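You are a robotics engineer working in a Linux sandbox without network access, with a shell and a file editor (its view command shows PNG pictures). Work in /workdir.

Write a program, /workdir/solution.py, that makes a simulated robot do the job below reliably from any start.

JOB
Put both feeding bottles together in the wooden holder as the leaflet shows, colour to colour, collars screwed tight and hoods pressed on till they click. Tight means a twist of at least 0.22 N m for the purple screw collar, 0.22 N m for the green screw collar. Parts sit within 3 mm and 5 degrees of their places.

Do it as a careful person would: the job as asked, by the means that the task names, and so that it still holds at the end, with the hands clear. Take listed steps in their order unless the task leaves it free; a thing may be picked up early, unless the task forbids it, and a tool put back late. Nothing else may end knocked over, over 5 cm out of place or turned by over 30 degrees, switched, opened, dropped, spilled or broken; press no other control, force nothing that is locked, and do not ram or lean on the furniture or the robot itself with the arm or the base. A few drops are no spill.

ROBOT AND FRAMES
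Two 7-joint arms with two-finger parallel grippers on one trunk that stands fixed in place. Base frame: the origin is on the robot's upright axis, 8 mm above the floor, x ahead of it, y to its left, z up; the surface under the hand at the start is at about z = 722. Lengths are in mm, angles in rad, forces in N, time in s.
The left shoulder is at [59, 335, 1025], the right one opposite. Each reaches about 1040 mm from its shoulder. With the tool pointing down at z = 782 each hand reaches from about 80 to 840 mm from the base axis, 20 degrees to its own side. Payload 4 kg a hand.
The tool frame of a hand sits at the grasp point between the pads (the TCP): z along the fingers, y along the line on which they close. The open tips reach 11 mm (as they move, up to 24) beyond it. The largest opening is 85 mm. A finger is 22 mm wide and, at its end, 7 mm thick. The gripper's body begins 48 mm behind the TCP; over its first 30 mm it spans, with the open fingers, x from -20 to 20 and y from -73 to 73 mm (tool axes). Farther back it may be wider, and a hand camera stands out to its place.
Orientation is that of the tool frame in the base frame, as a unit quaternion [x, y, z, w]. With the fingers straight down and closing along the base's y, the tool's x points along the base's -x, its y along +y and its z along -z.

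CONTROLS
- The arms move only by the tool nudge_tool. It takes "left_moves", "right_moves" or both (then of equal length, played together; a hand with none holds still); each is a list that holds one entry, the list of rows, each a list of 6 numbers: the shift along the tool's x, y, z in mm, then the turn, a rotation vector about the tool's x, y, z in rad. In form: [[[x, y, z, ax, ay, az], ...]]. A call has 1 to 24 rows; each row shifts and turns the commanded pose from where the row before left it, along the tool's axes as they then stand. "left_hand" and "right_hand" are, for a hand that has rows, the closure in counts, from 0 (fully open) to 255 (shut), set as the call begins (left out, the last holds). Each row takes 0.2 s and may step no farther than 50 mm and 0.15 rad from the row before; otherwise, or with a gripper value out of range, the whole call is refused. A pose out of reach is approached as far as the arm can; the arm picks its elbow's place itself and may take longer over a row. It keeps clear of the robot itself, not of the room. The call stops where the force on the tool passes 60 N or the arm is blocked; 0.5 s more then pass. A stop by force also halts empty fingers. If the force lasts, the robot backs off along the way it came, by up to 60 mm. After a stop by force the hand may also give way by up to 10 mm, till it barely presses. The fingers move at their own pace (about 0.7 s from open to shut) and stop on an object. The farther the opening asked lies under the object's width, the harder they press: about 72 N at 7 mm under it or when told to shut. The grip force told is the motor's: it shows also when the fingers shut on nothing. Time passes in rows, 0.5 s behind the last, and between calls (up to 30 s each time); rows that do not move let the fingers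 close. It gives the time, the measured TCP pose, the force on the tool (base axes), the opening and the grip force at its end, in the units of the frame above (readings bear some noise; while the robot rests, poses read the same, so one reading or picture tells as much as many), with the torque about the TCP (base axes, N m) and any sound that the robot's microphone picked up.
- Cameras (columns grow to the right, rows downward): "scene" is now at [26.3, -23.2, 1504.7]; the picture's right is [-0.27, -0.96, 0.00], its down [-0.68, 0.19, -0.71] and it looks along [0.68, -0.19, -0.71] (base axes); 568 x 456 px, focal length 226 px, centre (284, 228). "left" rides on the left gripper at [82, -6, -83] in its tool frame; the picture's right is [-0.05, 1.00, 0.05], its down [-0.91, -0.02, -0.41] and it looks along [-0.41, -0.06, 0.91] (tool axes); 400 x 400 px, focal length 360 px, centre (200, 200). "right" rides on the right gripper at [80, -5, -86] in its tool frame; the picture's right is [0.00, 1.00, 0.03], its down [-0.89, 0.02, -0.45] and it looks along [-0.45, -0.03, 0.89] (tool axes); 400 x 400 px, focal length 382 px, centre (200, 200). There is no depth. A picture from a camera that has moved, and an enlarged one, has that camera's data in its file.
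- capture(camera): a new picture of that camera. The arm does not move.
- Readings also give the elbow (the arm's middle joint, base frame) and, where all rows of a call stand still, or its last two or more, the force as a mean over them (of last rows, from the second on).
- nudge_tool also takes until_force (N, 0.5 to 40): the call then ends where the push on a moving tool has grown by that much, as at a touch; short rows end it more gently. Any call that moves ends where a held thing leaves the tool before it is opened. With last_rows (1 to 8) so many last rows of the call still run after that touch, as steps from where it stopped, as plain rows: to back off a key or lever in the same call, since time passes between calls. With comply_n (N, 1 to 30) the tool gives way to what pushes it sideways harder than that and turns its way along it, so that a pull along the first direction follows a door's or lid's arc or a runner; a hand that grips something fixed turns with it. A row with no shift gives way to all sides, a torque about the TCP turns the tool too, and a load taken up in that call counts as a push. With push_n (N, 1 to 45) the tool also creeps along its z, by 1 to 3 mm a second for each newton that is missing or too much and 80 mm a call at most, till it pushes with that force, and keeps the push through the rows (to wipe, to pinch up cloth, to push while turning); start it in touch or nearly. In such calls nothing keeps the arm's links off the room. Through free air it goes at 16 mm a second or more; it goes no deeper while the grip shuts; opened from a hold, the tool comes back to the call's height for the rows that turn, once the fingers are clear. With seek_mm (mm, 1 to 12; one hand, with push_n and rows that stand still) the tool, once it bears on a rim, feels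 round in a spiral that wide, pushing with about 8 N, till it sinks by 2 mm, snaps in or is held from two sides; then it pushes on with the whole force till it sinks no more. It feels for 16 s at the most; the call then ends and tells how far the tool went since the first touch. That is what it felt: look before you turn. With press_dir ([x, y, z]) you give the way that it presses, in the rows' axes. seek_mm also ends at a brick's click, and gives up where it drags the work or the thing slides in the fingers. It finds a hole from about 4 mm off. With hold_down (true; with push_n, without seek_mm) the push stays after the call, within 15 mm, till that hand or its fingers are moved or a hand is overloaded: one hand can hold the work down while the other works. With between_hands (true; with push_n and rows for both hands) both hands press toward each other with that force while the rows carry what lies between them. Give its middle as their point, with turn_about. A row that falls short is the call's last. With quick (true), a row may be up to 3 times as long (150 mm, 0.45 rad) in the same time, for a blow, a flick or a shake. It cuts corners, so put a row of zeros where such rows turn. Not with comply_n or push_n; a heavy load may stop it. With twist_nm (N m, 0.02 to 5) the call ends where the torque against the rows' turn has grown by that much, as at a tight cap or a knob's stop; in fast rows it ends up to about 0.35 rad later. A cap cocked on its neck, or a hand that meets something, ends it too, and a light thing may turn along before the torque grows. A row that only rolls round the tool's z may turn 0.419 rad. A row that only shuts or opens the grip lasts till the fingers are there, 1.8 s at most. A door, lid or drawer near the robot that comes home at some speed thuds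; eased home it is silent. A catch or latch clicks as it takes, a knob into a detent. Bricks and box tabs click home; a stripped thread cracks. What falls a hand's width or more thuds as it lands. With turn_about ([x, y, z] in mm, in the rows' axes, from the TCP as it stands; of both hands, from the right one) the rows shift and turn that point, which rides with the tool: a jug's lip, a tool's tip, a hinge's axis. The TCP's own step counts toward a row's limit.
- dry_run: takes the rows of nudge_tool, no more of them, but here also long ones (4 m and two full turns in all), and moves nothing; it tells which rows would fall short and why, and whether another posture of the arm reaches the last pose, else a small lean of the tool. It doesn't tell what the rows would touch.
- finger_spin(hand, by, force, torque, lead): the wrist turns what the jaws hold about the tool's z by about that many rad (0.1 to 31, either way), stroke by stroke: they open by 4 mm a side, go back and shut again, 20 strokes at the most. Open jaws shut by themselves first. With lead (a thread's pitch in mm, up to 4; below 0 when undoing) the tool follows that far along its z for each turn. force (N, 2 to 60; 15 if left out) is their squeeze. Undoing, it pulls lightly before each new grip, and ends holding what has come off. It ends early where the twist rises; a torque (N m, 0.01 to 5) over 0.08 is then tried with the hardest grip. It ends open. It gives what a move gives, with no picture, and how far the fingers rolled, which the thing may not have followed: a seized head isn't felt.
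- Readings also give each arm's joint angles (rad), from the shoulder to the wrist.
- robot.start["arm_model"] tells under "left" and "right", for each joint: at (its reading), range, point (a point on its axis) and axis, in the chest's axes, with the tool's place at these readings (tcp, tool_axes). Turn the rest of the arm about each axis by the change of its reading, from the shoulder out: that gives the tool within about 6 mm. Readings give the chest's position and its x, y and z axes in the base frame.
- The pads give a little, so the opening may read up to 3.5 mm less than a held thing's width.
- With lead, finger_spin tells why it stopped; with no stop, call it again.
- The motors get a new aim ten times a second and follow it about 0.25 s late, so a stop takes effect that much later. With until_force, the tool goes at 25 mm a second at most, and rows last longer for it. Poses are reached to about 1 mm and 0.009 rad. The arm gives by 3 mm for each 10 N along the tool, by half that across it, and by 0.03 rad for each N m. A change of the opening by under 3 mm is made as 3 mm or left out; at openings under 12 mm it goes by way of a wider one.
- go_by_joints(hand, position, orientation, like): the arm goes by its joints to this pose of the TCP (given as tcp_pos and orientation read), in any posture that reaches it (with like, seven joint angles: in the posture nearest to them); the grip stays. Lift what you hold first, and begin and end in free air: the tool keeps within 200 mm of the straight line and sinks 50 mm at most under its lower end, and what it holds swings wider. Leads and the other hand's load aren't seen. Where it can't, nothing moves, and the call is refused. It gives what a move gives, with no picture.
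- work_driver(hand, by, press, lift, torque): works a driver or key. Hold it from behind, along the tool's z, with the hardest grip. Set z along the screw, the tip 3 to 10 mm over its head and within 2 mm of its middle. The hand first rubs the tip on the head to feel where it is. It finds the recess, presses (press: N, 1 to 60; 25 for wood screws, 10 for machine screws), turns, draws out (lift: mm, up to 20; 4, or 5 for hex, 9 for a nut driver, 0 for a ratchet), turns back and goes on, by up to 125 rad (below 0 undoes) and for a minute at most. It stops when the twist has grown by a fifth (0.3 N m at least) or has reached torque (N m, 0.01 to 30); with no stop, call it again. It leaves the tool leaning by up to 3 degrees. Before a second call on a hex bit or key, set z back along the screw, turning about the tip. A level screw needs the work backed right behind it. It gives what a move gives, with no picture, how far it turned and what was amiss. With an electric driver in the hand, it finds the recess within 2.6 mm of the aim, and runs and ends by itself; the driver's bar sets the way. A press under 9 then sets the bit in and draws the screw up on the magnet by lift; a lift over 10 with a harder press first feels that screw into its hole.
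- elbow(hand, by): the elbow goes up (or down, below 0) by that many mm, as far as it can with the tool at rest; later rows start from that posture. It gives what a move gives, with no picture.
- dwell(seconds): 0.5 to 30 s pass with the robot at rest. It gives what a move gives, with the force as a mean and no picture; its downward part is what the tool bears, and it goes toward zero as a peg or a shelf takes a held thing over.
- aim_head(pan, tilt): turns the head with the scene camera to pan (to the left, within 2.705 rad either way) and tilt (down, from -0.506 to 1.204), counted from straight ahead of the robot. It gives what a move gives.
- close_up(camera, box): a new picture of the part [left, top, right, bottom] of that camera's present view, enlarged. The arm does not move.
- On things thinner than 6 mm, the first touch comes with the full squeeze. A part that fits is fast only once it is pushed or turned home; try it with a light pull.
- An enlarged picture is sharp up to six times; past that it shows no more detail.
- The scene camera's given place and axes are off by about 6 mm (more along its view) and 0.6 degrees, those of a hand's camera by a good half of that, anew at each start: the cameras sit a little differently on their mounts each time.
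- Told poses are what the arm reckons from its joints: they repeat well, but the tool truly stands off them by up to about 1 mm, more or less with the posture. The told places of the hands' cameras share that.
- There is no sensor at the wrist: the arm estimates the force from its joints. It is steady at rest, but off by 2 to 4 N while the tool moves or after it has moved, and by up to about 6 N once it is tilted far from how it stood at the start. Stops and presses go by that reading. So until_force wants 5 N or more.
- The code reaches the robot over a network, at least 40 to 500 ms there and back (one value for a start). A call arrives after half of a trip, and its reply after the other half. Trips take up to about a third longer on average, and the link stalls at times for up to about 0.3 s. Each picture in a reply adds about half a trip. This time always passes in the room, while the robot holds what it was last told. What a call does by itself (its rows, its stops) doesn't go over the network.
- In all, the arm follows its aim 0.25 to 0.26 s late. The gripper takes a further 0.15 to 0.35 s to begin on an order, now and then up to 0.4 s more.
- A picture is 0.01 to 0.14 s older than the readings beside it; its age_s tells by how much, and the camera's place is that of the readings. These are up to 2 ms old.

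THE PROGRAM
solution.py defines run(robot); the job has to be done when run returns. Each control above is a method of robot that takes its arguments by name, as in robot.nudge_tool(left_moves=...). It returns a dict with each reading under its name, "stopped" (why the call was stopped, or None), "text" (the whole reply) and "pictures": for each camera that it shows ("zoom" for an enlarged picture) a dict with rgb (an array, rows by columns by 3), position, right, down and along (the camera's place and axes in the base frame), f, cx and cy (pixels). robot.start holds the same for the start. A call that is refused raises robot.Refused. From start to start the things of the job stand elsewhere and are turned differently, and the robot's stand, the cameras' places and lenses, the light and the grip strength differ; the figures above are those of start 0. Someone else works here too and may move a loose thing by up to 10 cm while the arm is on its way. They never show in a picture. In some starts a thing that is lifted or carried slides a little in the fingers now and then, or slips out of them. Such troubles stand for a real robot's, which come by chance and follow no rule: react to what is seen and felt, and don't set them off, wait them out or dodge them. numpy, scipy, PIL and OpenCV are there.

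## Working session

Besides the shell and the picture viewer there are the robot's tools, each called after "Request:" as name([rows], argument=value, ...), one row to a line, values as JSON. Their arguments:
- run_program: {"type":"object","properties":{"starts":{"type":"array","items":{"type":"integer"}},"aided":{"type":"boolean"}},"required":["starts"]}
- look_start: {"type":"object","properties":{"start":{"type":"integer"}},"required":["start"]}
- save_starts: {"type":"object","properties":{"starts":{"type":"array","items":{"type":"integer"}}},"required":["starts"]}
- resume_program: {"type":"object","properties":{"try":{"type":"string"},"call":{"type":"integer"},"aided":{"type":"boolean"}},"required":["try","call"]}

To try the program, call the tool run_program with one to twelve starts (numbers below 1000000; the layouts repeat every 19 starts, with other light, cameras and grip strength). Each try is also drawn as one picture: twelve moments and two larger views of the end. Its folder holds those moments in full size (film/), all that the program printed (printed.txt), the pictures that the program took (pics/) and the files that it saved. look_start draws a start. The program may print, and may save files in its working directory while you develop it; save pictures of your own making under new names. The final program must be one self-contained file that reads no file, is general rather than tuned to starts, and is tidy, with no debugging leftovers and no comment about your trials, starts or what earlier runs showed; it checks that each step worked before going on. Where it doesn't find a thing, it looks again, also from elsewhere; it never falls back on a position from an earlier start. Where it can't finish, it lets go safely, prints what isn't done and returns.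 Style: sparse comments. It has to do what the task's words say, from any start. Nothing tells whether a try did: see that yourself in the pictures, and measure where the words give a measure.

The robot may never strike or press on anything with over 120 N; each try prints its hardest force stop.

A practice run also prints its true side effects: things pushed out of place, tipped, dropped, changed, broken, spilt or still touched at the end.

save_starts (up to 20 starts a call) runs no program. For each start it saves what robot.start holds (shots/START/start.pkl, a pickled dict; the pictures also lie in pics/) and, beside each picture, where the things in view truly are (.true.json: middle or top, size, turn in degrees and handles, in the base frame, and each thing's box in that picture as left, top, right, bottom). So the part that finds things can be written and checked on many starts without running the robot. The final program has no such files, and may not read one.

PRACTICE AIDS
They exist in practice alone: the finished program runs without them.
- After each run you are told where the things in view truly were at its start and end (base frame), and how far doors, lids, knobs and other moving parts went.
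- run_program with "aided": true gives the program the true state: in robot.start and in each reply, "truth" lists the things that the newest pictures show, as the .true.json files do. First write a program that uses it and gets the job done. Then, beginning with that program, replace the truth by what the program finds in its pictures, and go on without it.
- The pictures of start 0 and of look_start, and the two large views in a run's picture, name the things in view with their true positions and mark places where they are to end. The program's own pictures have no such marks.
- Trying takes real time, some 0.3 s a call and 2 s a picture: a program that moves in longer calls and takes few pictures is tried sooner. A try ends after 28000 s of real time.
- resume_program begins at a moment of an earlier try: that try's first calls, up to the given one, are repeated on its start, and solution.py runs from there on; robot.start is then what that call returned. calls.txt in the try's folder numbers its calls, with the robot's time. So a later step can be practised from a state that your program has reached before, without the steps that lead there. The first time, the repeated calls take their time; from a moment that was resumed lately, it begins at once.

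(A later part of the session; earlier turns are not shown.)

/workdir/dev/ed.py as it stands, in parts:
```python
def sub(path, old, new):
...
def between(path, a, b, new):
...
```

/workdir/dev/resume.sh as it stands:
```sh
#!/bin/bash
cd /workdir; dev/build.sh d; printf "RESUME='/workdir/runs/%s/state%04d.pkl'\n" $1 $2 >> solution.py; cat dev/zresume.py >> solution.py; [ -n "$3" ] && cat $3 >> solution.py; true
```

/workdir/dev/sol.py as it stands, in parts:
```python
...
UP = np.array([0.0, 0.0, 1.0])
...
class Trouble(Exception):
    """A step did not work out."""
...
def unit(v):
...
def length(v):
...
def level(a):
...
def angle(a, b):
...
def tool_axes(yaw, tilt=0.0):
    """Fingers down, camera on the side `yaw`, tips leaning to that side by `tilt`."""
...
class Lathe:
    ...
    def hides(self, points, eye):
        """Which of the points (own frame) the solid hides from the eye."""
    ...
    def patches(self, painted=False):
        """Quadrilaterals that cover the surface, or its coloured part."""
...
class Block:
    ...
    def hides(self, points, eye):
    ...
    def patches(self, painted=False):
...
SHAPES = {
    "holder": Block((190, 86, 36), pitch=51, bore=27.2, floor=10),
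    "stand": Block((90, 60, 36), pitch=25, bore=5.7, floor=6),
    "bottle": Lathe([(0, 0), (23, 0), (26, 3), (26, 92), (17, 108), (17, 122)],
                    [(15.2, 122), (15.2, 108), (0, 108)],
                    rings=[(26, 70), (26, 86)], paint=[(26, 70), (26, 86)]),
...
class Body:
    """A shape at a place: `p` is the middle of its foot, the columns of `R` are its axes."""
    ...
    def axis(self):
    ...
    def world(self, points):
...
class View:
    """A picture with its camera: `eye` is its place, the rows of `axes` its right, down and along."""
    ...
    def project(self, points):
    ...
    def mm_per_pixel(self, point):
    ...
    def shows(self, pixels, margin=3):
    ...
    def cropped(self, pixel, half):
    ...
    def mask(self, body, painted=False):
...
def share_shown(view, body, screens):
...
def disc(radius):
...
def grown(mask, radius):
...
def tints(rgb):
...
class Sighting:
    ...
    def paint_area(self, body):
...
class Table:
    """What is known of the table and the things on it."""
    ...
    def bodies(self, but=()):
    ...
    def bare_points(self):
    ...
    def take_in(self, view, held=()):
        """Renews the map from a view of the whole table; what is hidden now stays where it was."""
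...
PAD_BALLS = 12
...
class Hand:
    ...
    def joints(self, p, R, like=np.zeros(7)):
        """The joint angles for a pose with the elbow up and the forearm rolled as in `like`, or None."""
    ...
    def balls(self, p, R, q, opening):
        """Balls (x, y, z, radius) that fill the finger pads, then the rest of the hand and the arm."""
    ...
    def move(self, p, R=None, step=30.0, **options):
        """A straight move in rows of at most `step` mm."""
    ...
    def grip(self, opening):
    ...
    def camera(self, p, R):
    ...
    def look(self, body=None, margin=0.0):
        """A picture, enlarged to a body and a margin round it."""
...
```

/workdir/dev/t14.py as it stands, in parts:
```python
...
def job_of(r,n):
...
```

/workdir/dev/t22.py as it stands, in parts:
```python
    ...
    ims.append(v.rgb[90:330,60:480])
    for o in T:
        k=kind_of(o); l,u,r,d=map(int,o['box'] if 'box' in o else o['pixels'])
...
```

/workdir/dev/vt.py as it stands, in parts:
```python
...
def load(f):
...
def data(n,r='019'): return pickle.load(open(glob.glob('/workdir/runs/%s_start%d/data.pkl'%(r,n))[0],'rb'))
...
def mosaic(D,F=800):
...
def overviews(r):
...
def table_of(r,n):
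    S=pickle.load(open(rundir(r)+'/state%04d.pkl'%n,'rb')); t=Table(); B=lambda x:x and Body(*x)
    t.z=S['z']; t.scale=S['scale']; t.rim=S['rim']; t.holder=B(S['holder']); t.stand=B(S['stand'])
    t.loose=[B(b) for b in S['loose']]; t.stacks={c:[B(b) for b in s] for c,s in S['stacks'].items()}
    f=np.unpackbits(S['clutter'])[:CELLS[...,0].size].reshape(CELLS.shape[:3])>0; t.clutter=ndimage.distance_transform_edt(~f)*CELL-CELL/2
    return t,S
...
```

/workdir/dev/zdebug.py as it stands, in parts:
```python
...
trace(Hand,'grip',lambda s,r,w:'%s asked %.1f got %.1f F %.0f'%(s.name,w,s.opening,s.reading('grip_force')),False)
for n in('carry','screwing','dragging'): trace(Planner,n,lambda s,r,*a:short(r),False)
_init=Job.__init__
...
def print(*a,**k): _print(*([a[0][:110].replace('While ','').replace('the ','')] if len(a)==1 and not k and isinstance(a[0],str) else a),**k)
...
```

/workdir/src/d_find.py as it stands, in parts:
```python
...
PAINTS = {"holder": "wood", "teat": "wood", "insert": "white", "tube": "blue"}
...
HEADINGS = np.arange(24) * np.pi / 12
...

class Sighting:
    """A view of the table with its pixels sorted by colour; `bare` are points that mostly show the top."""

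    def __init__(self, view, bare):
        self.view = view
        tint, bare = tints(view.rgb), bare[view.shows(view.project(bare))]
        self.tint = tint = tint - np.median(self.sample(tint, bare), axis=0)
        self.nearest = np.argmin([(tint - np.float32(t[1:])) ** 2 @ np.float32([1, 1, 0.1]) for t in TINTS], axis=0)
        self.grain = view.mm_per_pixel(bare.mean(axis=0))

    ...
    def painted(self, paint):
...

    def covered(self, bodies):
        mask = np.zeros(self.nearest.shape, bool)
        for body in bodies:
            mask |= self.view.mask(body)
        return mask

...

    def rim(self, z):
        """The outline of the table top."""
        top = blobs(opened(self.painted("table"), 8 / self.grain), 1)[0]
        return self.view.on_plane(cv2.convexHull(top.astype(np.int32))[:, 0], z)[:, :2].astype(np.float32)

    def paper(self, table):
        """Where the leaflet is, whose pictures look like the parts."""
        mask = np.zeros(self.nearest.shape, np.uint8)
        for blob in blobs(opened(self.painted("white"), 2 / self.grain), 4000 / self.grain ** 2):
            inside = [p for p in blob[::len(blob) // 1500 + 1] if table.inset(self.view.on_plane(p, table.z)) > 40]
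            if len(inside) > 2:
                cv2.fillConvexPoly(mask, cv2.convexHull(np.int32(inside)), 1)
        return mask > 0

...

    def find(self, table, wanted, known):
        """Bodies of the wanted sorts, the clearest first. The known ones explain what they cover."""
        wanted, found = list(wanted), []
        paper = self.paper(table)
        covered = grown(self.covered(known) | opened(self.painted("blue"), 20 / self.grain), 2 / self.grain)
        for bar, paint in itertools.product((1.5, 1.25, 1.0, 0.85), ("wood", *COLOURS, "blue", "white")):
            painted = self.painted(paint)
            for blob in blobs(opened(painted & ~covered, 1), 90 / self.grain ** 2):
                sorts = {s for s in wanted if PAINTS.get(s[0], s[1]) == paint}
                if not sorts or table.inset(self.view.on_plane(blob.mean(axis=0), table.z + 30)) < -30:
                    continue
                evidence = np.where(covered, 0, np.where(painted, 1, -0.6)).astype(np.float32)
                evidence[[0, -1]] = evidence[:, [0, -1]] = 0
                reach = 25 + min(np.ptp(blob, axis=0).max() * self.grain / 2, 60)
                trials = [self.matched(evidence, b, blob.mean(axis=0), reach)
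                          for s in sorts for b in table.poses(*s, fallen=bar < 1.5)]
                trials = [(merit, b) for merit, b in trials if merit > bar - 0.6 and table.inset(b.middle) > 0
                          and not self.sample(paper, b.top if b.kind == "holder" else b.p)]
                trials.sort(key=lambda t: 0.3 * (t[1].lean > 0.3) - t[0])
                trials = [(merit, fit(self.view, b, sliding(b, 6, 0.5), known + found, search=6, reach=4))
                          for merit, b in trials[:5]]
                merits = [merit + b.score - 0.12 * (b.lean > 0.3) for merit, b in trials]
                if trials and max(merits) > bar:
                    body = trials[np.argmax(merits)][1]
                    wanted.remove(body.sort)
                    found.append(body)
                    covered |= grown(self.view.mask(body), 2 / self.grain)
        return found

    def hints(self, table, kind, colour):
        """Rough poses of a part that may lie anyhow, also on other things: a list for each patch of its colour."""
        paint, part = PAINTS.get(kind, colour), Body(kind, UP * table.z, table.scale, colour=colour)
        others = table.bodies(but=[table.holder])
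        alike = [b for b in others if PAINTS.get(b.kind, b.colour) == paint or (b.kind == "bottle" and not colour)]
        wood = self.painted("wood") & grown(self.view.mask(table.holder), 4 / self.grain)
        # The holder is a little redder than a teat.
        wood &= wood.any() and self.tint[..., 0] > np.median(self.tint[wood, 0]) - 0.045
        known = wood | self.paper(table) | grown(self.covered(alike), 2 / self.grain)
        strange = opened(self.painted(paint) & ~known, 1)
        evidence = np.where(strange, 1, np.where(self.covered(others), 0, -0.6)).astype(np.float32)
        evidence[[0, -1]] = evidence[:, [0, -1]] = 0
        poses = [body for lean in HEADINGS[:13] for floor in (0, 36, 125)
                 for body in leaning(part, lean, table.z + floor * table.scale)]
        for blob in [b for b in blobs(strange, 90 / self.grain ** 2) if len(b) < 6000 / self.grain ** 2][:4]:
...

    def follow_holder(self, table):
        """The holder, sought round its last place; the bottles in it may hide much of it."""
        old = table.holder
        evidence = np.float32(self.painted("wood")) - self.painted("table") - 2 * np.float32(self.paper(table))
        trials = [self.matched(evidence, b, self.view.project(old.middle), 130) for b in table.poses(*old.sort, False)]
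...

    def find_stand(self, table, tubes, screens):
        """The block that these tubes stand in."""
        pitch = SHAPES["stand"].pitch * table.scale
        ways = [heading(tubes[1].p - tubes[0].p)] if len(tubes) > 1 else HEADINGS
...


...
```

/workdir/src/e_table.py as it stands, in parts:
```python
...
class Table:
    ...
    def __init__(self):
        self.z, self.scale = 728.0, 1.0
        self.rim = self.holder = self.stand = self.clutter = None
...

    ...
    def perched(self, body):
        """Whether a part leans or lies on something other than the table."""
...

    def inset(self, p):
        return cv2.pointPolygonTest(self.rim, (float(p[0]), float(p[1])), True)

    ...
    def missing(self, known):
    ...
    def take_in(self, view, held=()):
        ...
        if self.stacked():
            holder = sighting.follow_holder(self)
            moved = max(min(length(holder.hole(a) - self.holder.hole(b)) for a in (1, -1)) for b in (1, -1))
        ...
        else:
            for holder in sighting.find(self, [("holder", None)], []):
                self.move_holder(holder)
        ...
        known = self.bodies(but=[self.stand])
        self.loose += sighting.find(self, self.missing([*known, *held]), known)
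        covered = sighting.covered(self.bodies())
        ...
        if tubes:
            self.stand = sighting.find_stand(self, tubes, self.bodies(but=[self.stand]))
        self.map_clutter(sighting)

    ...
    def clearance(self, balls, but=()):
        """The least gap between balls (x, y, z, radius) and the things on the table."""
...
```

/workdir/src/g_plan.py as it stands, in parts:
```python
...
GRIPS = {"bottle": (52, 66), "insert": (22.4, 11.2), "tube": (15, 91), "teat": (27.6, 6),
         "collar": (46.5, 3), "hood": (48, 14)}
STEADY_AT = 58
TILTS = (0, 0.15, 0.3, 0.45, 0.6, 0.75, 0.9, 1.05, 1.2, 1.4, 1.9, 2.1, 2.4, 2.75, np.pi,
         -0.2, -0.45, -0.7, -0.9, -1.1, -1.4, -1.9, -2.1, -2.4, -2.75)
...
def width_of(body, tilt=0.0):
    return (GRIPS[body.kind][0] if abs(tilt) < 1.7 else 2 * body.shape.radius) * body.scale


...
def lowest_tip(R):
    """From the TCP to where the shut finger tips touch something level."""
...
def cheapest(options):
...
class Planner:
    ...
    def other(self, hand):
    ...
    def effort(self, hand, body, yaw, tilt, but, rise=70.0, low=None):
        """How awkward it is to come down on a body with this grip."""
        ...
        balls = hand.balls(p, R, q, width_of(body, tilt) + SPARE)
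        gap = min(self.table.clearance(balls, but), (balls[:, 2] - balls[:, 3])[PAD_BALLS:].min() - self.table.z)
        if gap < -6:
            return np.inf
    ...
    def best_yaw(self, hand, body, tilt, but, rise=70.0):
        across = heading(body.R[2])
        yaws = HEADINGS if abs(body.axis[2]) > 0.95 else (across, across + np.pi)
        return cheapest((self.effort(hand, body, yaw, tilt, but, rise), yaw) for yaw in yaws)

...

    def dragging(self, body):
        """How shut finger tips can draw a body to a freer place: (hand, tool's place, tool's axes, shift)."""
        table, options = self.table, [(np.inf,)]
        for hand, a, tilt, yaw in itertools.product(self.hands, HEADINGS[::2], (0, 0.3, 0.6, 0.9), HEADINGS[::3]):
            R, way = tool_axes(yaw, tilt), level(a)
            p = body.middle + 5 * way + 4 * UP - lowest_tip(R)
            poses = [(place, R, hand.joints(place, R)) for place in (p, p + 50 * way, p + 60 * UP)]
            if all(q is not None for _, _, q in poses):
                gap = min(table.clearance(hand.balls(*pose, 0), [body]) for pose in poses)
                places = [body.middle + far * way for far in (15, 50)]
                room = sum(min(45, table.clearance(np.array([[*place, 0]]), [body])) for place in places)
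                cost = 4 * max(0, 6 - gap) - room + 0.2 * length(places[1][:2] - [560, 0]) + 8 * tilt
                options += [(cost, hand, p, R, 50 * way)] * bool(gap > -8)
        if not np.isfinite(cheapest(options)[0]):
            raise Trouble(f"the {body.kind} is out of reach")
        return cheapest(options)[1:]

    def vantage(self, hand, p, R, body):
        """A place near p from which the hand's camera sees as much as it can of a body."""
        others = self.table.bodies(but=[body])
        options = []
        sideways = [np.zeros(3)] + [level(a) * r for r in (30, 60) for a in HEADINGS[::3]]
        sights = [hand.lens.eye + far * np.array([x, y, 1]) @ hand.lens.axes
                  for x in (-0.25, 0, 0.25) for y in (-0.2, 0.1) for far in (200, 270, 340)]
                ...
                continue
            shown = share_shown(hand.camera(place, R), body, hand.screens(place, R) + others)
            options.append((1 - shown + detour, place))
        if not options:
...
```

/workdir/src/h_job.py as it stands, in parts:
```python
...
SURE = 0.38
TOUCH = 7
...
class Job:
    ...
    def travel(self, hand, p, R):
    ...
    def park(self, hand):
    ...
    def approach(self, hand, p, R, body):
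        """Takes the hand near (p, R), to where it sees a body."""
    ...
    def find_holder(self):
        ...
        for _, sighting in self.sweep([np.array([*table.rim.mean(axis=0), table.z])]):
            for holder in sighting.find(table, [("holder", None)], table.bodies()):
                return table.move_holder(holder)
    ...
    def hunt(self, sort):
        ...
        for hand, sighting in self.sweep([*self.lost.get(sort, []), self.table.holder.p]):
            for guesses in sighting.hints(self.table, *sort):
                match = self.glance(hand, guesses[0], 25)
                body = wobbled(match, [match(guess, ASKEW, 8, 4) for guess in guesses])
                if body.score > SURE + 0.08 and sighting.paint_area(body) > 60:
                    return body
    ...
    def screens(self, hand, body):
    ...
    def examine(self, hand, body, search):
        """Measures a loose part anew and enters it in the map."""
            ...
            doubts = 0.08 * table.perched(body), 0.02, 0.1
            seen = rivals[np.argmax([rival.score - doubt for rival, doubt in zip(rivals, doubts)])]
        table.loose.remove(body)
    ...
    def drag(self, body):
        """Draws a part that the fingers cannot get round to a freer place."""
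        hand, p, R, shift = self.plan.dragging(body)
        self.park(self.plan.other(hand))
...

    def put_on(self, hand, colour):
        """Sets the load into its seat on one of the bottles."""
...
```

```bash
cd /workdir/dev; sed -i "s/    for o in T:/    for o in [o for o in T if 'box' in o]:/" t22.py; python3 t22.py
```

```text
      tableabs 28 [-0.18  0.15  4.85] [-0.25  0.03  4.71] [-0.12  0.25  5.04]
        holder 28 [ 0.34 -0.48  0.16] [ 0.3  -0.63  0.04] [ 0.43 -0.41  0.32]
  bottlepurple 27 [0.26 0.08 0.05] [ 0.23 -0.01 -0.07] [0.35 0.15 0.21]
        insert 52 [ 0.2  -0.23  0.44] [ 0.16 -0.31  0.3 ] [ 0.27 -0.15  0.56]
          teat 56 [ 0.3  -0.44  0.22] [ 0.27 -0.56  0.04] [ 0.39 -0.36  0.32]
   bottlegreen 26 [-0.12 -0.29 -0.  ] [-0.21 -0.38 -0.14] [-0.05 -0.2   0.12]
  collarpurple 28 [ 0.43  0.32 -0.14] [ 0.34  0.28 -0.32] [ 0.5   0.39 -0.06]
    hoodpurple 28 [ 0.31  0.13 -0.07] [ 0.25  0.03 -0.16] [0.38 0.21 0.07]
   collargreen 28 [-0.35 -0.4  -0.2 ] [-0.45 -0.51 -0.33] [-0.27 -0.31 -0.06]
     hoodgreen 28 [-0.14 -0.33 -0.13] [-0.19 -0.42 -0.23] [-0.09 -0.25 -0.02]
         stand 21 [ 0.06 -0.09  0.09] [ 0.03 -0.13 -0.04] [ 0.13 -0.01  0.26]
       leaflet 4 [ 0.21 -0.18  0.55] [ 0.18 -0.27  0.51] [ 0.27 -0.1   0.57]
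[[ 0.29  0.23  0.19  0.17]
 [-0.1  -0.25 -0.28 -0.1 ]
 [ 0.57  0.58  0.51  0.53]]
[[ 0.43  0.42  0.33  0.32  0.4   0.48  0.39  0.35  0.3   0.4   0.42  0.38  0.32  0.34  0.3   0.29  0.36  0.33  0.38  0.35  0.34  0.32  0.34  0.35  0.32  0.29  0.33
   0.48]
 [-0.45 -0.43 -0.71 -0.59 -0.45 -0.41 -0.47 -0.52 -0.4  -0.41 -0.54 -0.56 -0.65 -0.67 -0.54 -0.45 -0.46 -0.46 -0.43 -0.45 -0.41 -0.44 -0.6  -0.49 -0.48 -0.62 -0.53
  -0.51]
 [ 0.16  0.16  0.19  0.1   0.04  0.22  0.32 -0.04  0.08  0.15  0.22  0.32 -0.03  0.2   0.15  0.32  0.21  0.06  0.1   0.39  0.13  0.28  0.29  0.1   0.25  0.04  0.03
   0.31]]
```

View /workdir/m.png

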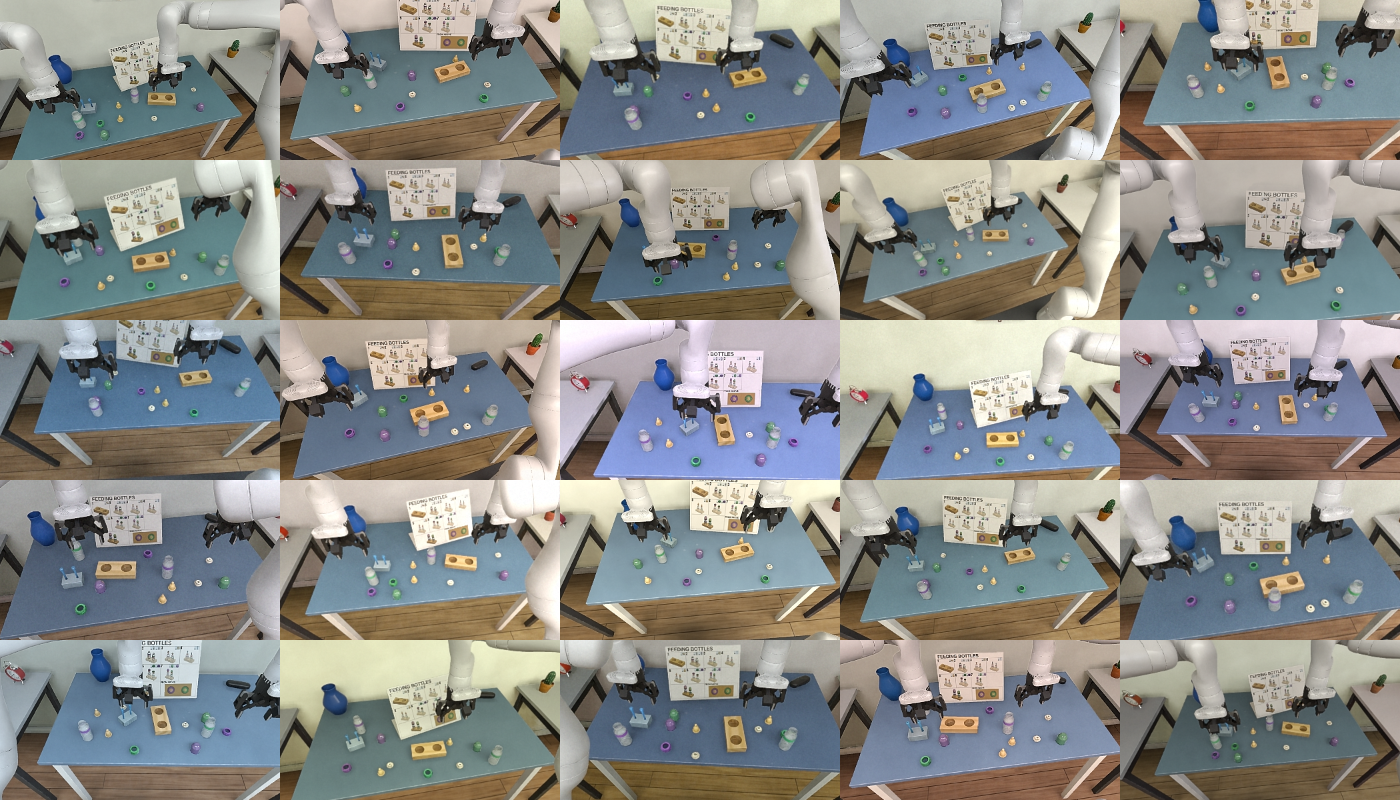

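```bash
cd /workdir/dev; cat > t23.py <<'E'
from t14 import *
from collections import defaultdict
sets=[]
for n in range(19,27):
    D=data(n); T=D['scene']['truth']; s=T[0]['size'][0]/190; v=mosaic(D)
    v=v.cropped(v.project(np.array([720,-60,730.])),np.array([720,330])); sets.append((n,v,s))
for r in('026_start2','026_start3','026_start4','026_start5','033_start1','033_start6','033_start7'):
    j,S=job_of(r,40); sets.append((r,overviews(r)[0],j.table.scale))
out=[]
for n,v,s in sets:
    t=Table(); t.scale=s; t.take_in(v)
    out.append((n,(v.rgb,v.eye,v.axes,v.f,v.centre),s,t.rim,[(x.kind,x.p,x.scale,x.R,x.colour) for x in t.bodies()]))
pickle.dump(out,open('surveys.pkl','wb'))
E
python3 t23.py; cat > t24.py <<'E'
from vt import *
from collections import defaultdict
A=defaultdict(list); W=defaultdict(list)
for n,v,s,rim,B in pickle.load(open('surveys.pkl','rb')):
    v=View(*v); t=Table(); t.rim=rim; B=[Body(*b) for b in B]
    tint=tints(v.rgb); P=t.bare_points(); x,y=np.clip(v.project(P)+.5,0,v.size-1).astype(int).T; sm=tint[y,x]; tab=np.median(sm,axis=0); d=sm-tab
    sel=(d[:,2]>.2)&(d[:,1]>-.42); w=np.median(d[sel],axis=0); print(n,sel.sum(),w,tab)
    for b in B:
        m=v.mask(b,True); m=cv2.erode(m.astype(np.uint8),disc(1))>0
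        A[b.kind+(b.colour or '')].append(np.median(tint[m],axis=0)-tab); W[b.kind+(b.colour or '')].append(w)
        if b.kind=='bottle':
            m2=(cv2.erode(v.mask(b).astype(np.uint8),disc(2))>0)&~grown(m,3); A['glass'].append(np.median(tint[m2],axis=0)-tab); W['glass'].append(w)
for k,a in A.items():
    a=np.array(a); w=np.array(W[k]); sl=[np.polyfit(w[:,i],a[:,i],1)[0] for i in range(3)]
    print('%13s'%k,a.mean(0),'sd',a.std(0),'rel',(a-w).mean(0),'sd',(a-w).std(0),'slope',np.array(sl))
E
python3 t24.py
```

```text
19 298 [ 0.23 -0.12  0.62] [-0.09  0.02  4.66]
20 306 [ 0.28 -0.12  0.59] [-0.25  0.03  4.89]
21 251 [ 0.22 -0.19  0.62] [-0.22  0.08  4.82]
22 239 [ 0.22 -0.17  0.46] [-0.21  0.01  4.85]
23 263 [ 0.28 -0.2   0.51] [-0.25  0.14  4.73]
24 370 [ 0.22 -0.11  0.53] [-0.17 -0.1   4.82]
25 251 [ 0.3  -0.17  0.45] [-0.33  0.05  4.86]
26 165 [ 0.23 -0.24  0.33] [-0.28  0.14  5.02]
026_start2 248 [ 0.16 -0.27  0.69] [-0.15  0.18  4.71]
026_start3 203 [ 0.19 -0.29  0.3 ] [-0.18  0.26  5.  ]
026_start4 229 [ 0.21 -0.14  0.44] [-0.17  0.06  4.95]
026_start5 367 [ 0.29 -0.09  0.6 ] [-0.3   0.02  4.81]
033_start1 304 [ 0.25 -0.09  0.53] [-0.19  0.04  4.82]
033_start6 310 [ 0.26 -0.13  0.63] [-0.22  0.09  4.68]
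033_start7 233 [ 0.26 -0.22  0.5 ] [-0.22  0.14  4.77]
       holder [ 0.4  -0.54  0.17] sd [0.05 0.1  0.07] rel [ 0.16 -0.38 -0.35] sd [0.02 0.06 0.06] slope [1.02 1.31 0.58]
        stand [ 0.09 -0.07  0.16] sd [0.04 0.06 0.09] rel [-0.15  0.1  -0.36] sd [0.01 0.01 0.06] slope [0.98 0.91 0.65]
         teat [ 0.38 -0.58  0.19] sd [0.04 0.08 0.1 ] rel [ 0.14 -0.41 -0.33] sd [0.02 0.05 0.08] slope [0.87 1.14 0.71]
   hoodpurple [ 0.37  0.18 -0.01] sd [0.08 0.11 0.12] rel [ 0.13  0.35 -0.53] sd [0.05 0.07 0.07] slope [1.7  1.4  0.87]
 collarpurple [ 0.53  0.41 -0.06] sd [0.04 0.05 0.14] rel [ 0.3   0.58 -0.58] sd [0.02 0.03 0.07] slope [0.99 0.67 1.12]
 bottlepurple [0.52 0.4  0.02] sd [0.05 0.07 0.11] rel [ 0.28  0.57 -0.5 ] sd [0.03 0.03 0.07] slope [1.05 0.96 0.81]
        glass [ 0.18 -0.12  0.24] sd [0.04 0.06 0.08] rel [-0.06  0.05 -0.28] sd [0.01 0.01 0.05] slope [0.97 0.94 0.64]
    hoodgreen [-0.17 -0.37 -0.11] sd [0.05 0.05 0.08] rel [-0.41 -0.2  -0.63] sd [0.02 0.03 0.05] slope [1.03 0.74 0.65]
  collargreen [-0.41 -0.47 -0.16] sd [0.18 0.13 0.16] rel [-0.65 -0.3  -0.68] sd [0.16 0.1  0.09] slope [2.84 1.21 1.2 ]
  bottlegreen [-0.48 -0.52 -0.17] sd [0.07 0.08 0.12] rel [-0.71 -0.35 -0.69] sd [0.04 0.05 0.07] slope [1.37 1.01 0.88]
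       insert [ 0.26 -0.25  0.46] sd [0.04 0.07 0.11] rel [ 0.02 -0.08 -0.06] sd [0.01 0.01 0.08] slope [1.03 1.04 0.69]
         tube [-0.3   0.15 -0.02] sd [0.05 0.05 0.09] rel [-0.54  0.31 -0.54] sd [0.04 0.04 0.07] slope [0.94 0.57 0.63]
```

```bash
cd /workdir/dev; cat ed.py; cat > e1.py <<'E'
from ed import *
between('d_find.py','# Log red/green, log blue/green','PAINTS = {','''# Log red/green, log blue/green and log brightness, each less that of the leaflet's paper.
TINTS = [("white", 0.02, -0.05, -0.05), ("wood", 0.17, -0.34, -0.36), ("wood", 0.15, -0.46, -0.4),
         ("purple", 0.32, 0.59, -0.6), ("purple", 0.12, 0.33, -0.53), ("blue", -0.56, 0.32, -0.53),
         ("green", -0.74, -0.37, -0.74), ("green", -0.42, -0.2, -0.62)]
SHADES = [("grey", -0.07, 0.06, -0.3), ("dark", -0.04, 0.06, -1.3)]
''')
E
python3 e1.py; sed -n 1,14p ../src/d_find.py; grep -n "Sighting(\|painted(\|paint_share\|\.nearest\|table_tint" ../src/*.py zdebug.py zdrop.py resume.sh t14.py
```

```text
def sub(path, old, new):
    path='/workdir/src/'+path if '/' not in path else path
    s=open(path).read(); assert s.count(old)==1,(path,old,s.count(old)); open(path,'w').write(s.replace(old,new))
def between(path, a, b, new):
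    path='/workdir/src/'+path if '/' not in path else path
    s=open(path).read(); assert s.count(a)==1,(a,s.count(a)); i=s.index(a); j=s.index(b,i+1) if b else len(s); open(path,'w').write(s[:i]+new+s[j:])


# ---------------------------------------------------------------- finding parts

# Log red/green, log blue/green and log brightness, each less that of the leaflet's paper.
TINTS = [("white", 0.02, -0.05, -0.05), ("wood", 0.17, -0.34, -0.36), ("wood", 0.15, -0.46, -0.4),
         ("purple", 0.32, 0.59, -0.6), ("purple", 0.12, 0.33, -0.53), ("blue", -0.56, 0.32, -0.53),
         ("green", -0.74, -0.37, -0.74), ("green", -0.42, -0.2, -0.62)]
SHADES = [("grey", -0.07, 0.06, -0.3), ("dark", -0.04, 0.06, -1.3)]
PAINTS = {"holder": "wood", "teat": "wood", "insert": "white", "tube": "blue"}
# The leans at which a part comes to rest when it has fallen over.
FALLEN = {"bottle": [1.571], "insert": [1.13, 2.2, np.pi], "tube": [1.534], "teat": [1.876],
          "collar": [1.571, np.pi], "hood": [1.571, np.pi]}
HEADINGS = np.arange(24) * np.pi / 12
../src/d_find.py:42:def paint_share(view, tint, body, screens):
../src/d_find.py:65:        self.nearest = np.argmin([(tint - np.float32(t[1:])) ** 2 @ np.float32([1, 1, 0.1]) for t in TINTS], axis=0)
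../src/d_find.py:72:    def painted(self, paint):
../src/d_find.py:73:        return np.array([t[0] == paint for t in TINTS])[self.nearest]
../src/d_find.py:76:        mask = np.zeros(self.nearest.shape, bool)
../src/d_find.py:82:        return self.painted(PAINTS.get(body.kind, body.colour))[self.view.mask(body, True)].sum() * self.grain ** 2
../src/d_find.py:86:        top = blobs(opened(self.painted("table"), 8 / self.grain), 1)[0]
../src/d_find.py:91:        mask = np.zeros(self.nearest.shape, np.uint8)
../src/d_find.py:92:        for blob in blobs(opened(self.painted("white"), 2 / self.grain), 4000 / self.grain ** 2):
../src/d_find.py:117:        covered = grown(self.covered(known) | opened(self.painted("blue"), 20 / self.grain), 2 / self.grain)
../src/d_find.py:119:            painted = self.painted(paint)
../src/d_find.py:147:        wood = self.painted("wood") & grown(self.view.mask(table.holder), 4 / self.grain)
../src/d_find.py:151:        strange = opened(self.painted(paint) & ~known, 1)
../src/d_find.py:164:        evidence = np.float32(self.painted("wood")) - self.painted("table") - 2 * np.float32(self.paper(table))
../src/e_table.py:91:        sighting = Sighting(view, self.bare_points())
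../src/e_table.py:116:        other = ~sighting.painted("table") & ~grown(sighting.covered(self.bodies()), 5 / sighting.grain)
../src/f_arm.py:38:        self.camera_error, self.table_tint = np.zeros(6), np.zeros(3)
../src/h_job.py:97:        rim = Sighting(whole, self.table.bare_points()).rim(self.table.z)
../src/h_job.py:131:                yield hand, Sighting(hand.look(), table.bare_points())
../src/h_job.py:206:        hand.table_tint = np.median(np.vstack([tints(view.rgb).reshape(-1, 3) for view, _ in pairs]), axis=0)
../src/h_job.py:226:        tint = tints(view.rgb) - hand.table_tint
../src/h_job.py:230:            seen.score *= min(1, 2 * paint_share(view, tint, seen, screens), 3 * share_shown(view, seen, screens))
zdebug.py:59:    pickle.dump(dict(tint=[h.table_tint for h in job.hands],fast=[(c,i) for c,s in t.stacks.items() for i,b in enumerate(s) if b in job.fast],err=[h.camera_error for h in job.hands],lens=[(h.lens.eye,h.lens.axes,h.lens.f,h.lens.centre) for h in job.hands],head=job.head_error,z=t.z,scale=t.scale,rim=t.rim,holder=B(t.holder),stand=B(t.stand),
t14.py:8:def fake(v,sc,tint): return types.SimpleNamespace(look=lambda *a:v,screens=lambda *a:[s for s in sc if isinstance(s,Fingers)],p=0,R=0,table_tint=tint)
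```

```bash
cd /workdir/dev; cat > e1.py <<'E'
from ed import *
import re
between('d_find.py','def paint_share(','class Sighting','''def paints(tint, top, hue_only=False):
    """A mask for each paint. `tint` is a picture less the table top's tint, `top` that tint less the paper's."""
    palette = [("table", *top), ("table", *(top - [0, 0, 0.4]))] + TINTS + SHADES * (not hue_only)
    weights = np.float32([1, 1, 0 if hue_only else 0.1])
    nearest = np.argmin([(tint + np.float32(top - t[1:])) ** 2 @ weights for t in palette], axis=0)
    names = np.array([t[0] for t in palette])
    return {name: (names == name)[nearest] for name in set(names)}


def paint_share(view, painted, body, screens):
    """How much of a body's visible paint shows in the right colour."""
    quads = body.world(body.shape.patches(painted=True))
    facing = np.cross(quads[:, 3] - quads[:, 1], quads[:, 2] - quads[:, 0]).repeat(2, axis=0) / 4
    points = ([[3, 1, 1, 3], [1, 3, 3, 1]] @ quads).reshape(-1, 3) / 8 + 0.3 * unit(facing)
    areas = np.sum(facing * unit(view.eye - points), axis=1) - 0.1 * np.linalg.norm(facing, axis=1)
    seen = (areas > 0) & view.shows(view.project(points))
    for screen in (body, *screens):
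        seen &= ~screen.hides(points, view.eye)
    x, y = (view.project(points[seen]) + 0.5).astype(int).T
    return (areas[seen] @ painted[PAINTS.get(body.kind, body.colour)][y, x] + 25) / (areas[seen].sum() + 25)


''')
between('d_find.py','    """A view of the table with its pixels','    def covered','''    """A view of the table with its pixels sorted by colour."""

    def __init__(self, view, table):
        self.view, self.table = view, table
        tint, bare = tints(view.rgb), table.bare_points()
        self.bare = bare[view.shows(view.project(bare))]
        self.tint = tint - np.median(self.sample(tint, self.bare), axis=0)
        self.painted = paints(self.tint, table.tint)
        self.grain = view.mm_per_pixel(self.bare.mean(axis=0))

    def sample(self, image, points):
        x, y = np.moveaxis(np.clip(self.view.project(points) + 0.5, 0, self.view.size - 1).astype(int), -1, 0)
        return image[y, x]

    def top_tint(self):
        """The table top's tint less that of the leaflet, which is the largest pale thing on it."""
        tint = self.sample(self.tint, self.bare)
        pale = tint[(tint[:, 0] > 0.06) & (abs(tint[:, 1] + 0.2) < 0.23) & (tint[:, 2] > 0.1)]
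        return -np.median(pale, axis=0) if len(pale) > 80 else self.table.tint

''')
p='/workdir/src/d_find.py'; s=open(p).read()
s=s.replace('self.painted(PAINTS.get(body.kind, body.colour))','self.painted[PAINTS.get(body.kind, body.colour)]')
s=re.sub(r'self\.painted\(("?\w+"?)\)',r'self.painted[\1]',s).replace('self.nearest.shape','self.tint.shape[:2]')
s=s.replace('self.paper(table)','self.paper()').replace('def paper(self, table)','def paper(self)').replace('def rim(self, z)','def rim(self)').replace('[:, 0], z)[:, :2]','[:, 0], self.table.z)[:, :2]')
s=s.replace('        mask = np.zeros(self.tint.shape[:2], np.uint8)\n        for blob','        table, mask = self.table, np.zeros(self.tint.shape[:2], np.uint8)\n        for blob')
s=s.replace('def find(self, table, wanted','def find(self, wanted').replace('        wanted, found = list(wanted), []\n        paper = self.paper()\n','        table, paper, wanted, found = self.table, self.paper(), list(wanted), []\n')
s=s.replace('def hints(self, table, kind','def hints(self, kind').replace('        paint, part = PAINTS.get(kind, colour), Body(kind, UP * table.z, table.scale, colour=colour)\n','        table, paint = self.table, PAINTS.get(kind, colour)\n        part = Body(kind, UP * table.z, table.scale, colour=colour)\n')
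s=s.replace('def follow_holder(self, table)','def follow_holder(self)').replace('        old = table.holder\n','        table, old = self.table, self.table.holder\n')
s=s.replace('def find_stand(self, table, tubes','def find_stand(self, tubes').replace('        pitch = SHAPES["stand"].pitch * table.scale','        table, pitch = self.table, SHAPES["stand"].pitch * self.table.scale')
open(p,'w').write(s)
sub('e_table.py','''        sighting = Sighting(view, self.bare_points())
        self.rim = sighting.rim(self.z)
''','''        self.tint = Sighting(view, self).top_tint()
        sighting = Sighting(view, self)
        self.rim = sighting.rim()
''')
sub('e_table.py','self.z, self.scale = 728.0, 1.0','self.z, self.scale, self.tint = 728.0, 1.0, np.array([-0.24, 0.17, -0.52])')
sub('e_table.py','follow_holder(self)','follow_holder()'); sub('e_table.py','find(self, [("holder"','find([("holder"'); sub('e_table.py','find(self, self.missing','find(self.missing'); sub('e_table.py','find_stand(self, tubes','find_stand(tubes')
sub('e_table.py','painted("table")','painted["table"]')
sub('e_table.py','''    def inset(self, p):''','''    def afloat(self, body, but=()):
        """Whether a pose is one that a part could not stay in, having nothing to lean on."""
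        return self.perched(body) and self.clearance(np.pad(body.surface, ((0, 0), (0, 1))), but) > 8

    def inset(self, p):''')
sub('h_job.py','''        rim = Sighting(whole, self.table.bare_points()).rim(self.table.z)
        pixels = whole.project(np.array([[*p, self.table.z + up] for p in rim for up in (0, 60)]))''','''        self.table.rim = Sighting(whole, self.table).rim()
        pixels = whole.project(np.array([[*p, self.table.z + up] for p in self.table.rim for up in (0, 60)]))''')
sub('h_job.py','Sighting(hand.look(), table.bare_points())','Sighting(hand.look(), table)')
sub('h_job.py','sighting.find(table, [','sighting.find(['); sub('h_job.py','sighting.hints(self.table, *sort)','sighting.hints(*sort)')
sub('h_job.py','        tint = tints(view.rgb) - hand.table_tint\n','        painted = paints(tints(view.rgb) - hand.table_tint, self.table.tint, hue_only=True)\n')
sub('h_job.py','paint_share(view, tint, seen','paint_share(view, painted, seen')
sub('h_job.py','''            seen = rivals[np.argmax([rival.score - doubt for rival, doubt in zip(rivals, doubts)])]''','''            seen = rivals[np.argmax([b.score - doubt - table.afloat(b, [body]) for b, doubt in zip(rivals, doubts)])]''')
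sub('g_plan.py','''            shown = share_shown(hand.camera(place, R), body, hand.screens(place, R) + others)
            options.append((1 - shown + detour, place))''','''            view = hand.camera(place, R)
            end_on = max(0, 0.25 - angle(view.eye - body.middle, body.axis)) * (body.kind == "bottle")
            options.append((1 - share_shown(view, body, hand.screens(place, R) + others) + end_on + detour, place))''')
sub('g_plan.py','''    return (GRIPS[body.kind][0] if abs(tilt) < 1.7 else 2 * body.shape.radius) * body.scale''','''    return (abs(tilt) > 1.7 and GIRTHS.get(body.kind) or GRIPS[body.kind][0]) * body.scale''')
sub('g_plan.py','STEADY_AT = 58\n','''# A grip that comes from a part's foot end takes it by its middle, where these have another width.
GIRTHS = {"insert": 35.6, "tube": 8.4}
STEADY_AT = 58
''')
sub('g_plan.py','''        gap = min(self.table.clearance(balls, but), (balls[:, 2] - balls[:, 3])[PAD_BALLS:].min() - self.table.z)
        if gap < -6:''','''        heights = balls[:, 2] - balls[:, 3]
        gap = min(self.table.clearance(balls, but), heights[PAD_BALLS:].min() - self.table.z)
        if gap < -6 or heights.min() < min(body.bottom, self.table.z):''')
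sub('g_plan.py','''        yaws = HEADINGS if abs(body.axis[2]) > 0.95 else (across, across + np.pi)
        return cheapest((self.effort(hand, body, yaw, tilt, but, rise), yaw) for yaw in yaws)''','''        ways = [(3 * abs(roll), across + half + roll) for half in (0, np.pi) for roll in (0, -0.2, 0.2, -0.42, 0.42)]
        ways = [(0, yaw) for yaw in HEADINGS] if abs(body.axis[2]) > 0.95 else ways
        return cheapest((cost + self.effort(hand, body, yaw, tilt, but, rise), yaw) for cost, yaw in ways)''')
E
python3 e1.py; ./build.sh; cat > t9.py <<'E'
from vt import *
import time
for n,v,s,rim,B in pickle.load(open('surveys.pkl','rb')):
    v=View(*v); t=Table(); t.scale=s; t.rim=Sighting(v,t).rim(); t0=time.time(); t.take_in(v); dt=time.time()-t0
    B=[Body(*b) for b in B]
    d=[(b.sort,round(min([length(x.p-b.p) for x in B if x.sort==b.sort]+[999]))) for b in t.bodies()]
    print(n,'%.1fs'%dt,t.tint,'paper',Sighting(v,t).paper().sum(),'missing',t.missing(t.bodies()),[x for x in d if x[1]>2],'min %.2f'%min(b.score for b in t.loose),[b.kind for b in t.loose if b.lean>.3])
E
python3 t9.py
```

```text
19 1.4s [-0.23  0.12 -0.62] paper 30323 missing [] [] min 0.62 []
20 1.6s [-0.28  0.12 -0.58] paper 31549 missing [] [] min 0.65 []
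21 1.8s [-0.22  0.19 -0.62] paper 25157 missing [] [] min 0.65 []
22 1.4s [-0.22  0.17 -0.45] paper 28470 missing [] [] min 0.61 []
23 1.8s [-0.28  0.2  -0.5 ] paper 28746 missing [] [] min 0.64 []
24 1.4s [-0.22  0.11 -0.53] paper 46767 missing [] [] min 0.64 []
25 1.8s [-0.3   0.17 -0.44] paper 31738 missing [] [] min 0.63 []
26 1.3s [-0.23  0.24 -0.32] paper 21348 missing [] [] min 0.56 []
026_start2 1.6s [-0.16  0.27 -0.69] paper 26092 missing [] [] min 0.62 []
026_start3 1.4s [-0.19  0.29 -0.3 ] paper 29020 missing [] [(('hood', 'green'), 3)] min 0.64 []
026_start4 1.8s [-0.21  0.14 -0.43] paper 29457 missing [] [] min 0.55 []
026_start5 2.0s [-0.29  0.09 -0.59] paper 46184 missing [] [] min 0.58 []
033_start1 1.5s [-0.25  0.09 -0.53] paper 32033 missing [] [] min 0.59 []
033_start6 1.8s [-0.26  0.13 -0.63] paper 30560 missing [] [] min 0.58 []
033_start7 1.5s [-0.26  0.22 -0.49] paper 21948 missing [] [] min 0.65 []
```

```bash
cd /workdir; W=170 dev/lg 033_start5 0 9999 "screw|TROUBLE|turn_home|torque|read_overview|blocked" | cut -c1-150 | sed 's/stand.*//' | grep -A30 -m1 " screw " | head -34
```

```text
570 t=965 screw purple
570 screwing -> ((right 2.62 0 4.71) None)
582 t=980 turn_home right collar/purple[581.9 -118.6 856.3]^0.00 850.61 2.62 0 4.71 0.39
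618 > nudge_tool right stopped in row 15 (right hand): the torque grew by the amount asked; t [581.0, -111.5, 874.5] [-1.9, -1.1, 4.2]
625 > nudge_tool right stopped in row 5 (right hand): the torque grew by the amount asked; th [584.1, -119.5, 875.5] [-1.7, -1.7, 3.3]
626 turn_home -> True
647 TROUBLE in put_on injected drop
657 read_overview -> holder/[562.8 -158.6 737.9]^0.00:0.00 
659 read_overview -> holder/[562.8 -158.6 737.9]^0.00:0.00 
679 TROUBLE in set_down the left hand was stopped on its way
689 read_overview -> holder/[562.8 -158.6 737.9]^0.00:0.00 
715 TROUBLE in set_down the left hand was stopped on its way
725 read_overview -> holder/[562.8 -158.6 737.9]^0.00:0.00 
754 t=1301 screw green
754 screwing -> ((right 2.62 0 4.71) None)
763 t=1312 turn_home right collar/green[556.4 -206.7 856.1]^0.00 850.61 2.62 0 4.71 0.39
809 > nudge_tool right stopped in row 7 (right hand): the torque grew by the amount asked; th [558.3, -207.2, 873.3] [-1.6, -1.5, 2.2]
810 turn_home -> True
830 TROUBLE in put_on injected drop
840 read_overview -> holder/[570.8 -161.9 737.9]^0.00:0.00 
844 read_overview -> holder/[570.8 -161.9 737.9]^0.00:0.00 
852 read_overview -> holder/[570.8 -161.9 737.9]^0.00:0.00 
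900 TROUBLE in hunt the hood is nowhere to be seen
910 read_overview -> holder/[570.8 -161.9 737.9]^0.00:0.00 
914 read_overview -> holder/[570.8 -161.9 737.9]^0.00:0.00 
922 read_overview -> holder/[570.8 -161.9 737.9]^0.00:0.00 
970 TROUBLE in hunt the hood is nowhere to be seen
980 read_overview -> holder/[570.8 -161.9 737.9]^0.00:0.00 
984 read_overview -> holder/[570.8 -161.9 737.9]^0.00:0.00 
992 read_overview -> holder/[570.8 -161.9 737.9]^0.00:0.00 
1039 TROUBLE in hunt the hood is nowhere to be seen
```

```bash
cd /workdir; W=200 dev/lg 033_start5 659 680 | grep -v carry; W=150 dev/lg 033_start5 582 630 "press|fit|torque"; W=150 dev/lg 033_start5 763 814 "press|fit|torque"
```

```text
659 fit teat 0.70 p [555.87 -205.65 862.69] moved [1.25 0.05 -0.75] lean 0.002 ERR (([-0.09, 0.39, -0.77]), 0)
659 seated -> True
659 read_overview -> holder/[562.8 -158.6 737.9]^0.00:0.00 stand/[718.8 214.2 737.7]^0.00:0.83 hood/purple[722.8 76.2 737.9]^0.00:0.67 hood/green[530.8 -427.1 738. ]^0.00:0.61 collar/green[474.4 -144.
659 t=1119 add collar green
659 t=1119 pick right collar/green[474.4 -144.3 737.9]^0.00 2.88 0
663 fit collar 0.65 p [471.91 -143.57 753.79] moved [-2.48 0.72 15.84] lean 3.129 ERR (([0.82, -0.5 , -2.11]), 180)
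663 t=1132 pick left collar/green[471.5 -143.4 754.9]^3.14 2.36 2.40
669 fit collar 0.64 p [471.49 -142.7 754.84] moved [-0.03 0.72 -0.01] lean 3.134 ERR (([0.47, 0.36, -1.05]), 180)
673 lower -> short -0.2 off [0.54 -0.37] F [-3.6 0.8 0.3]
674 fit collar 0.72 p [471.13 -143.99 755.71] moved [-0.27 -1.21 0.76] lean 3.138 ERR (([0.11, -0.97, -0.19]), 180)
677 grip -> left asked 37.2 got 44.0 F 48
678 t=1171 set_down left collar/green[493.7 26.3 760.1]^1.57 R
679 > nudge_tool left stopped in row 7 (left hand): the held thing left the tool; the comman thud [462.7, -150.4, 1009.1] [-2.6, 0.2, 1.7]
679 TROUBLE in set_down the left hand was stopped on its way
679 t=1173 recover False
587 press -> ((31.5), False, ([583.7, -117.4, 881.3]), ([-9.7, -7.2, 48.2]), 'tip 117.1')
597 press -> ((34.2), False, ([582.8, -118.2, 879. ]), ([-11.4, -9.2, 52.8]), 'tip 114.7')
607 press -> ((33.3), False, ([583.1, -118.8, 876.7]), ([-9.6, -7.8, 50. ]), 'tip 112.2')
617 press -> ((34.3), False, ([583.4, -118.7, 875.1]), ([-12.2, -8.6, 53. ]), 'tip 110.5')
618 > nudge_tool right stopped in row 15 (right hand): the torque grew by the amount asked; t [581.0, -111.5, 874.5] [-1.9, -1.1, 4.2]
624 press -> ((32.1), False, ([583.9, -117.8, 876.2]), ([-12.3, -6.2, 48.3]), 'tip 111.7')
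625 > nudge_tool right stopped in row 5 (right hand): the torque grew by the amount asked; th [584.1, -119.5, 875.5] [-1.7, -1.7, 3.3]
629 fit collar 0.66 p [572.26 -112.61 849.67] moved [-9.62 6. -0.94] lean 0.015 ERR (([0.16, 0.48, -1.44]), 0)
768 press -> ((28.4), False, ([558.7, -205.8, 880.7]), ([-10.7, -4.3, 49. ]), 'tip 116.5')
778 press -> ((30.7), False, ([558.8, -207.2, 878.5]), ([-11.8, -6.5, 51.9]), 'tip 114.1')
788 press -> ((31.3), False, ([557.8, -208. , 876. ]), ([-10.7, -7.2, 51. ]), 'tip 111.5')
798 press -> ((30.7), False, ([559. , -206.3, 875.3]), ([-10.8, -6.6, 50.3]), 'tip 110.7')
808 press -> ((29.8), False, ([558.6, -206.8, 875.9]), ([-9.8, -5.6, 51.9]), 'tip 111.4')
809 > nudge_tool right stopped in row 7 (right hand): the torque grew by the amount asked; th [558.3, -207.2, 873.3] [-1.6, -1.5, 2.2]
813 fit collar 0.67 p [551. -204.42 849.83] moved [-5.38 2.32 -0.78] lean 0.014 ERR (([-0.13, -0.39, -1.28]), 0)
```

```bash
cd /workdir/dev; cat > e1.py <<'E'
from ed import *
between('g_plan.py','    def dragging(','    def vantage','''    def dragging(self, body):
        """How shut finger tips, behind a body or on it, draw it to a freer place: (hand, place, axes, shift)."""
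        table, options = self.table, [(np.inf,)]
        for a, behind in itertools.product(HEADINGS[::2], (True, False)):
            way = level(a)
            places = [body.middle + far * way for far in (15, 50)]
            room = sum(min(45, table.clearance(np.array([[*place, 0]]), [body])) for place in places)
            cost = 0.2 * length(places[1][:2] - [560, 0]) - room - 8 * behind
            back = ((body.middle - body.surface) @ way).max() + 16 if behind else -5
            for hand, tilt, yaw in itertools.product(self.hands, (0, 0.3, 0.6, 0.9), HEADINGS[::3]):
                R, shift = tool_axes(yaw, tilt), (50 + 10 * behind) * way
                p = body.middle - back * way - lowest_tip(R)
                poses = [(place, R, hand.joints(place, R)) for place in (p + 4 * UP, p + 60 * UP, p + shift + 4 * UP)]
                if cost + 8 * tilt > cheapest(options)[0] or any(q is None for _, _, q in poses):
                    continue
                gap = min(table.clearance(hand.balls(*pose, 0), [body]) for pose in poses)
                if gap > -8 and not (behind and min(table.clearance(hand.balls(*pose, 0)) for pose in poses[:2]) < 0):
                    options.append((cost + 8 * tilt + 4 * max(0, 6 - gap), hand, p, R, shift))
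        if len(options) == 1 or (body.kind in ("bottle", "tube") and body.lean < 0.3):
            raise Trouble(f"the {body.kind} is out of reach")
        return cheapest(options)[1:]

''')
between('h_job.py','        hand, p, R, shift = self.plan.dragging(body)','    def put_on','''        self.misses += 1
        hand, p, R, _ = self.plan.dragging(body)
        self.park(self.plan.other(hand))
        self.approach(hand, p + UP * 60, R, body)
        body = self.examine(hand, body, 22)
        hand, p, R, shift = self.plan.dragging(body)
        self.park(self.plan.other(hand))
        self.travel(hand, p + UP * 60, R)
        hand.grip(0)
        self.table.loose.remove(body)
        self.misses, self.fumbles, self.lost[body.sort] = 0, 0, [body.middle + shift]
        on_it = hand.move(p, step=2.5, until_force=5)["stopped"]
        hand.move(hand.p + shift - UP * 3 * bool(on_it), step=4, until_force=2 * TOUCH)
        hand.move(hand.p + UP * 50, step=15)
        hand.grip(40)

''')
sub('h_job.py','''                if body.score > SURE + 0.08 and sighting.paint_area(body) > 60:''','''                if body.score > SURE + 0.08 and sighting.paint_area(body) > 60:''')
sub('/workdir/dev/zdebug.py','head=job.head_error,','head=job.head_error,top=t.tint,')
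sub('/workdir/dev/vt.py',"    t.z=S['z'];","    t.tint=S.get('top',t.tint); t.z=S['z'];")
sub('/workdir/dev/zdebug.py',"for n in('carry','screwing','dragging')","for n in('stopover','screwing','dragging')")
E
python3 e1.py; ./build.sh; cat resume.sh; cat t10.py
```

```text
#!/bin/bash
cd /workdir; dev/build.sh d; printf "RESUME='/workdir/runs/%s/state%04d.pkl'\n" $1 $2 >> solution.py; cat dev/zresume.py >> solution.py; [ -n "$3" ] && cat $3 >> solution.py; true
from vt import *
import time,types
def setup(n):
    D=data(n); T=D['scene']['truth']; s=T[0]['size'][0]/190; v=mosaic(D)
    v=v.cropped(v.project(np.array([720,-60,730.])),np.array([720,330]))
    job=Job(types.SimpleNamespace(start=D['start'])); t=job.table; t.scale=s; t.z=T[0]['foot_top_z'][0]; t.take_in(v); return job
if __name__=='__main__':
  for n in range(19,27):
    job=setup(n); t=job.table; out=[]; t0=time.time()
    for kind,colour in itertools.product(ORDER,sorted(COLOURS,key=lambda c:-t.seat('bottle',c)[0])):
        seat,stack=t.seat(kind,colour),t.stacks[colour]; side=np.sign(seat[1]-t.holder.p[1])
        body=max([b for b in t.loose if b.sort==sort_of(kind,colour)],key=lambda b:side*b.p[1])
        rise=max(b.top[2] for b in [t.holder,*stack])-seat[2]+45
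        (c,h,tilt,y,gy),ap=job.plan.carry(body,body.posed(seat,np.eye(3)),stack,rise)
        if c<ap+.6 or kind=='tube': out.append('%s:%s %.2f c%.1f'%(kind[:2],h.name[0],tilt,c))
        else: o=job.plan.stopover(body); out.append('%s:VIA %s %.2f c%.1f'%(kind[:2],o[1].name[0],o[2],o[0]))
        t.loose.remove(body); stack.append(body.posed(seat,np.eye(3)))
        if kind=='collar':
            for sd in(0,1): (h,y,tl,st),hold=job.plan.screwing(stack,sd); out.append('[%s %.2f %.0f %s]'%(h.name[0],tl,np.degrees(st),hold and hold[1]))
    print(n,'%.0fs'%(time.time()-t0),' | '.join(out))
```

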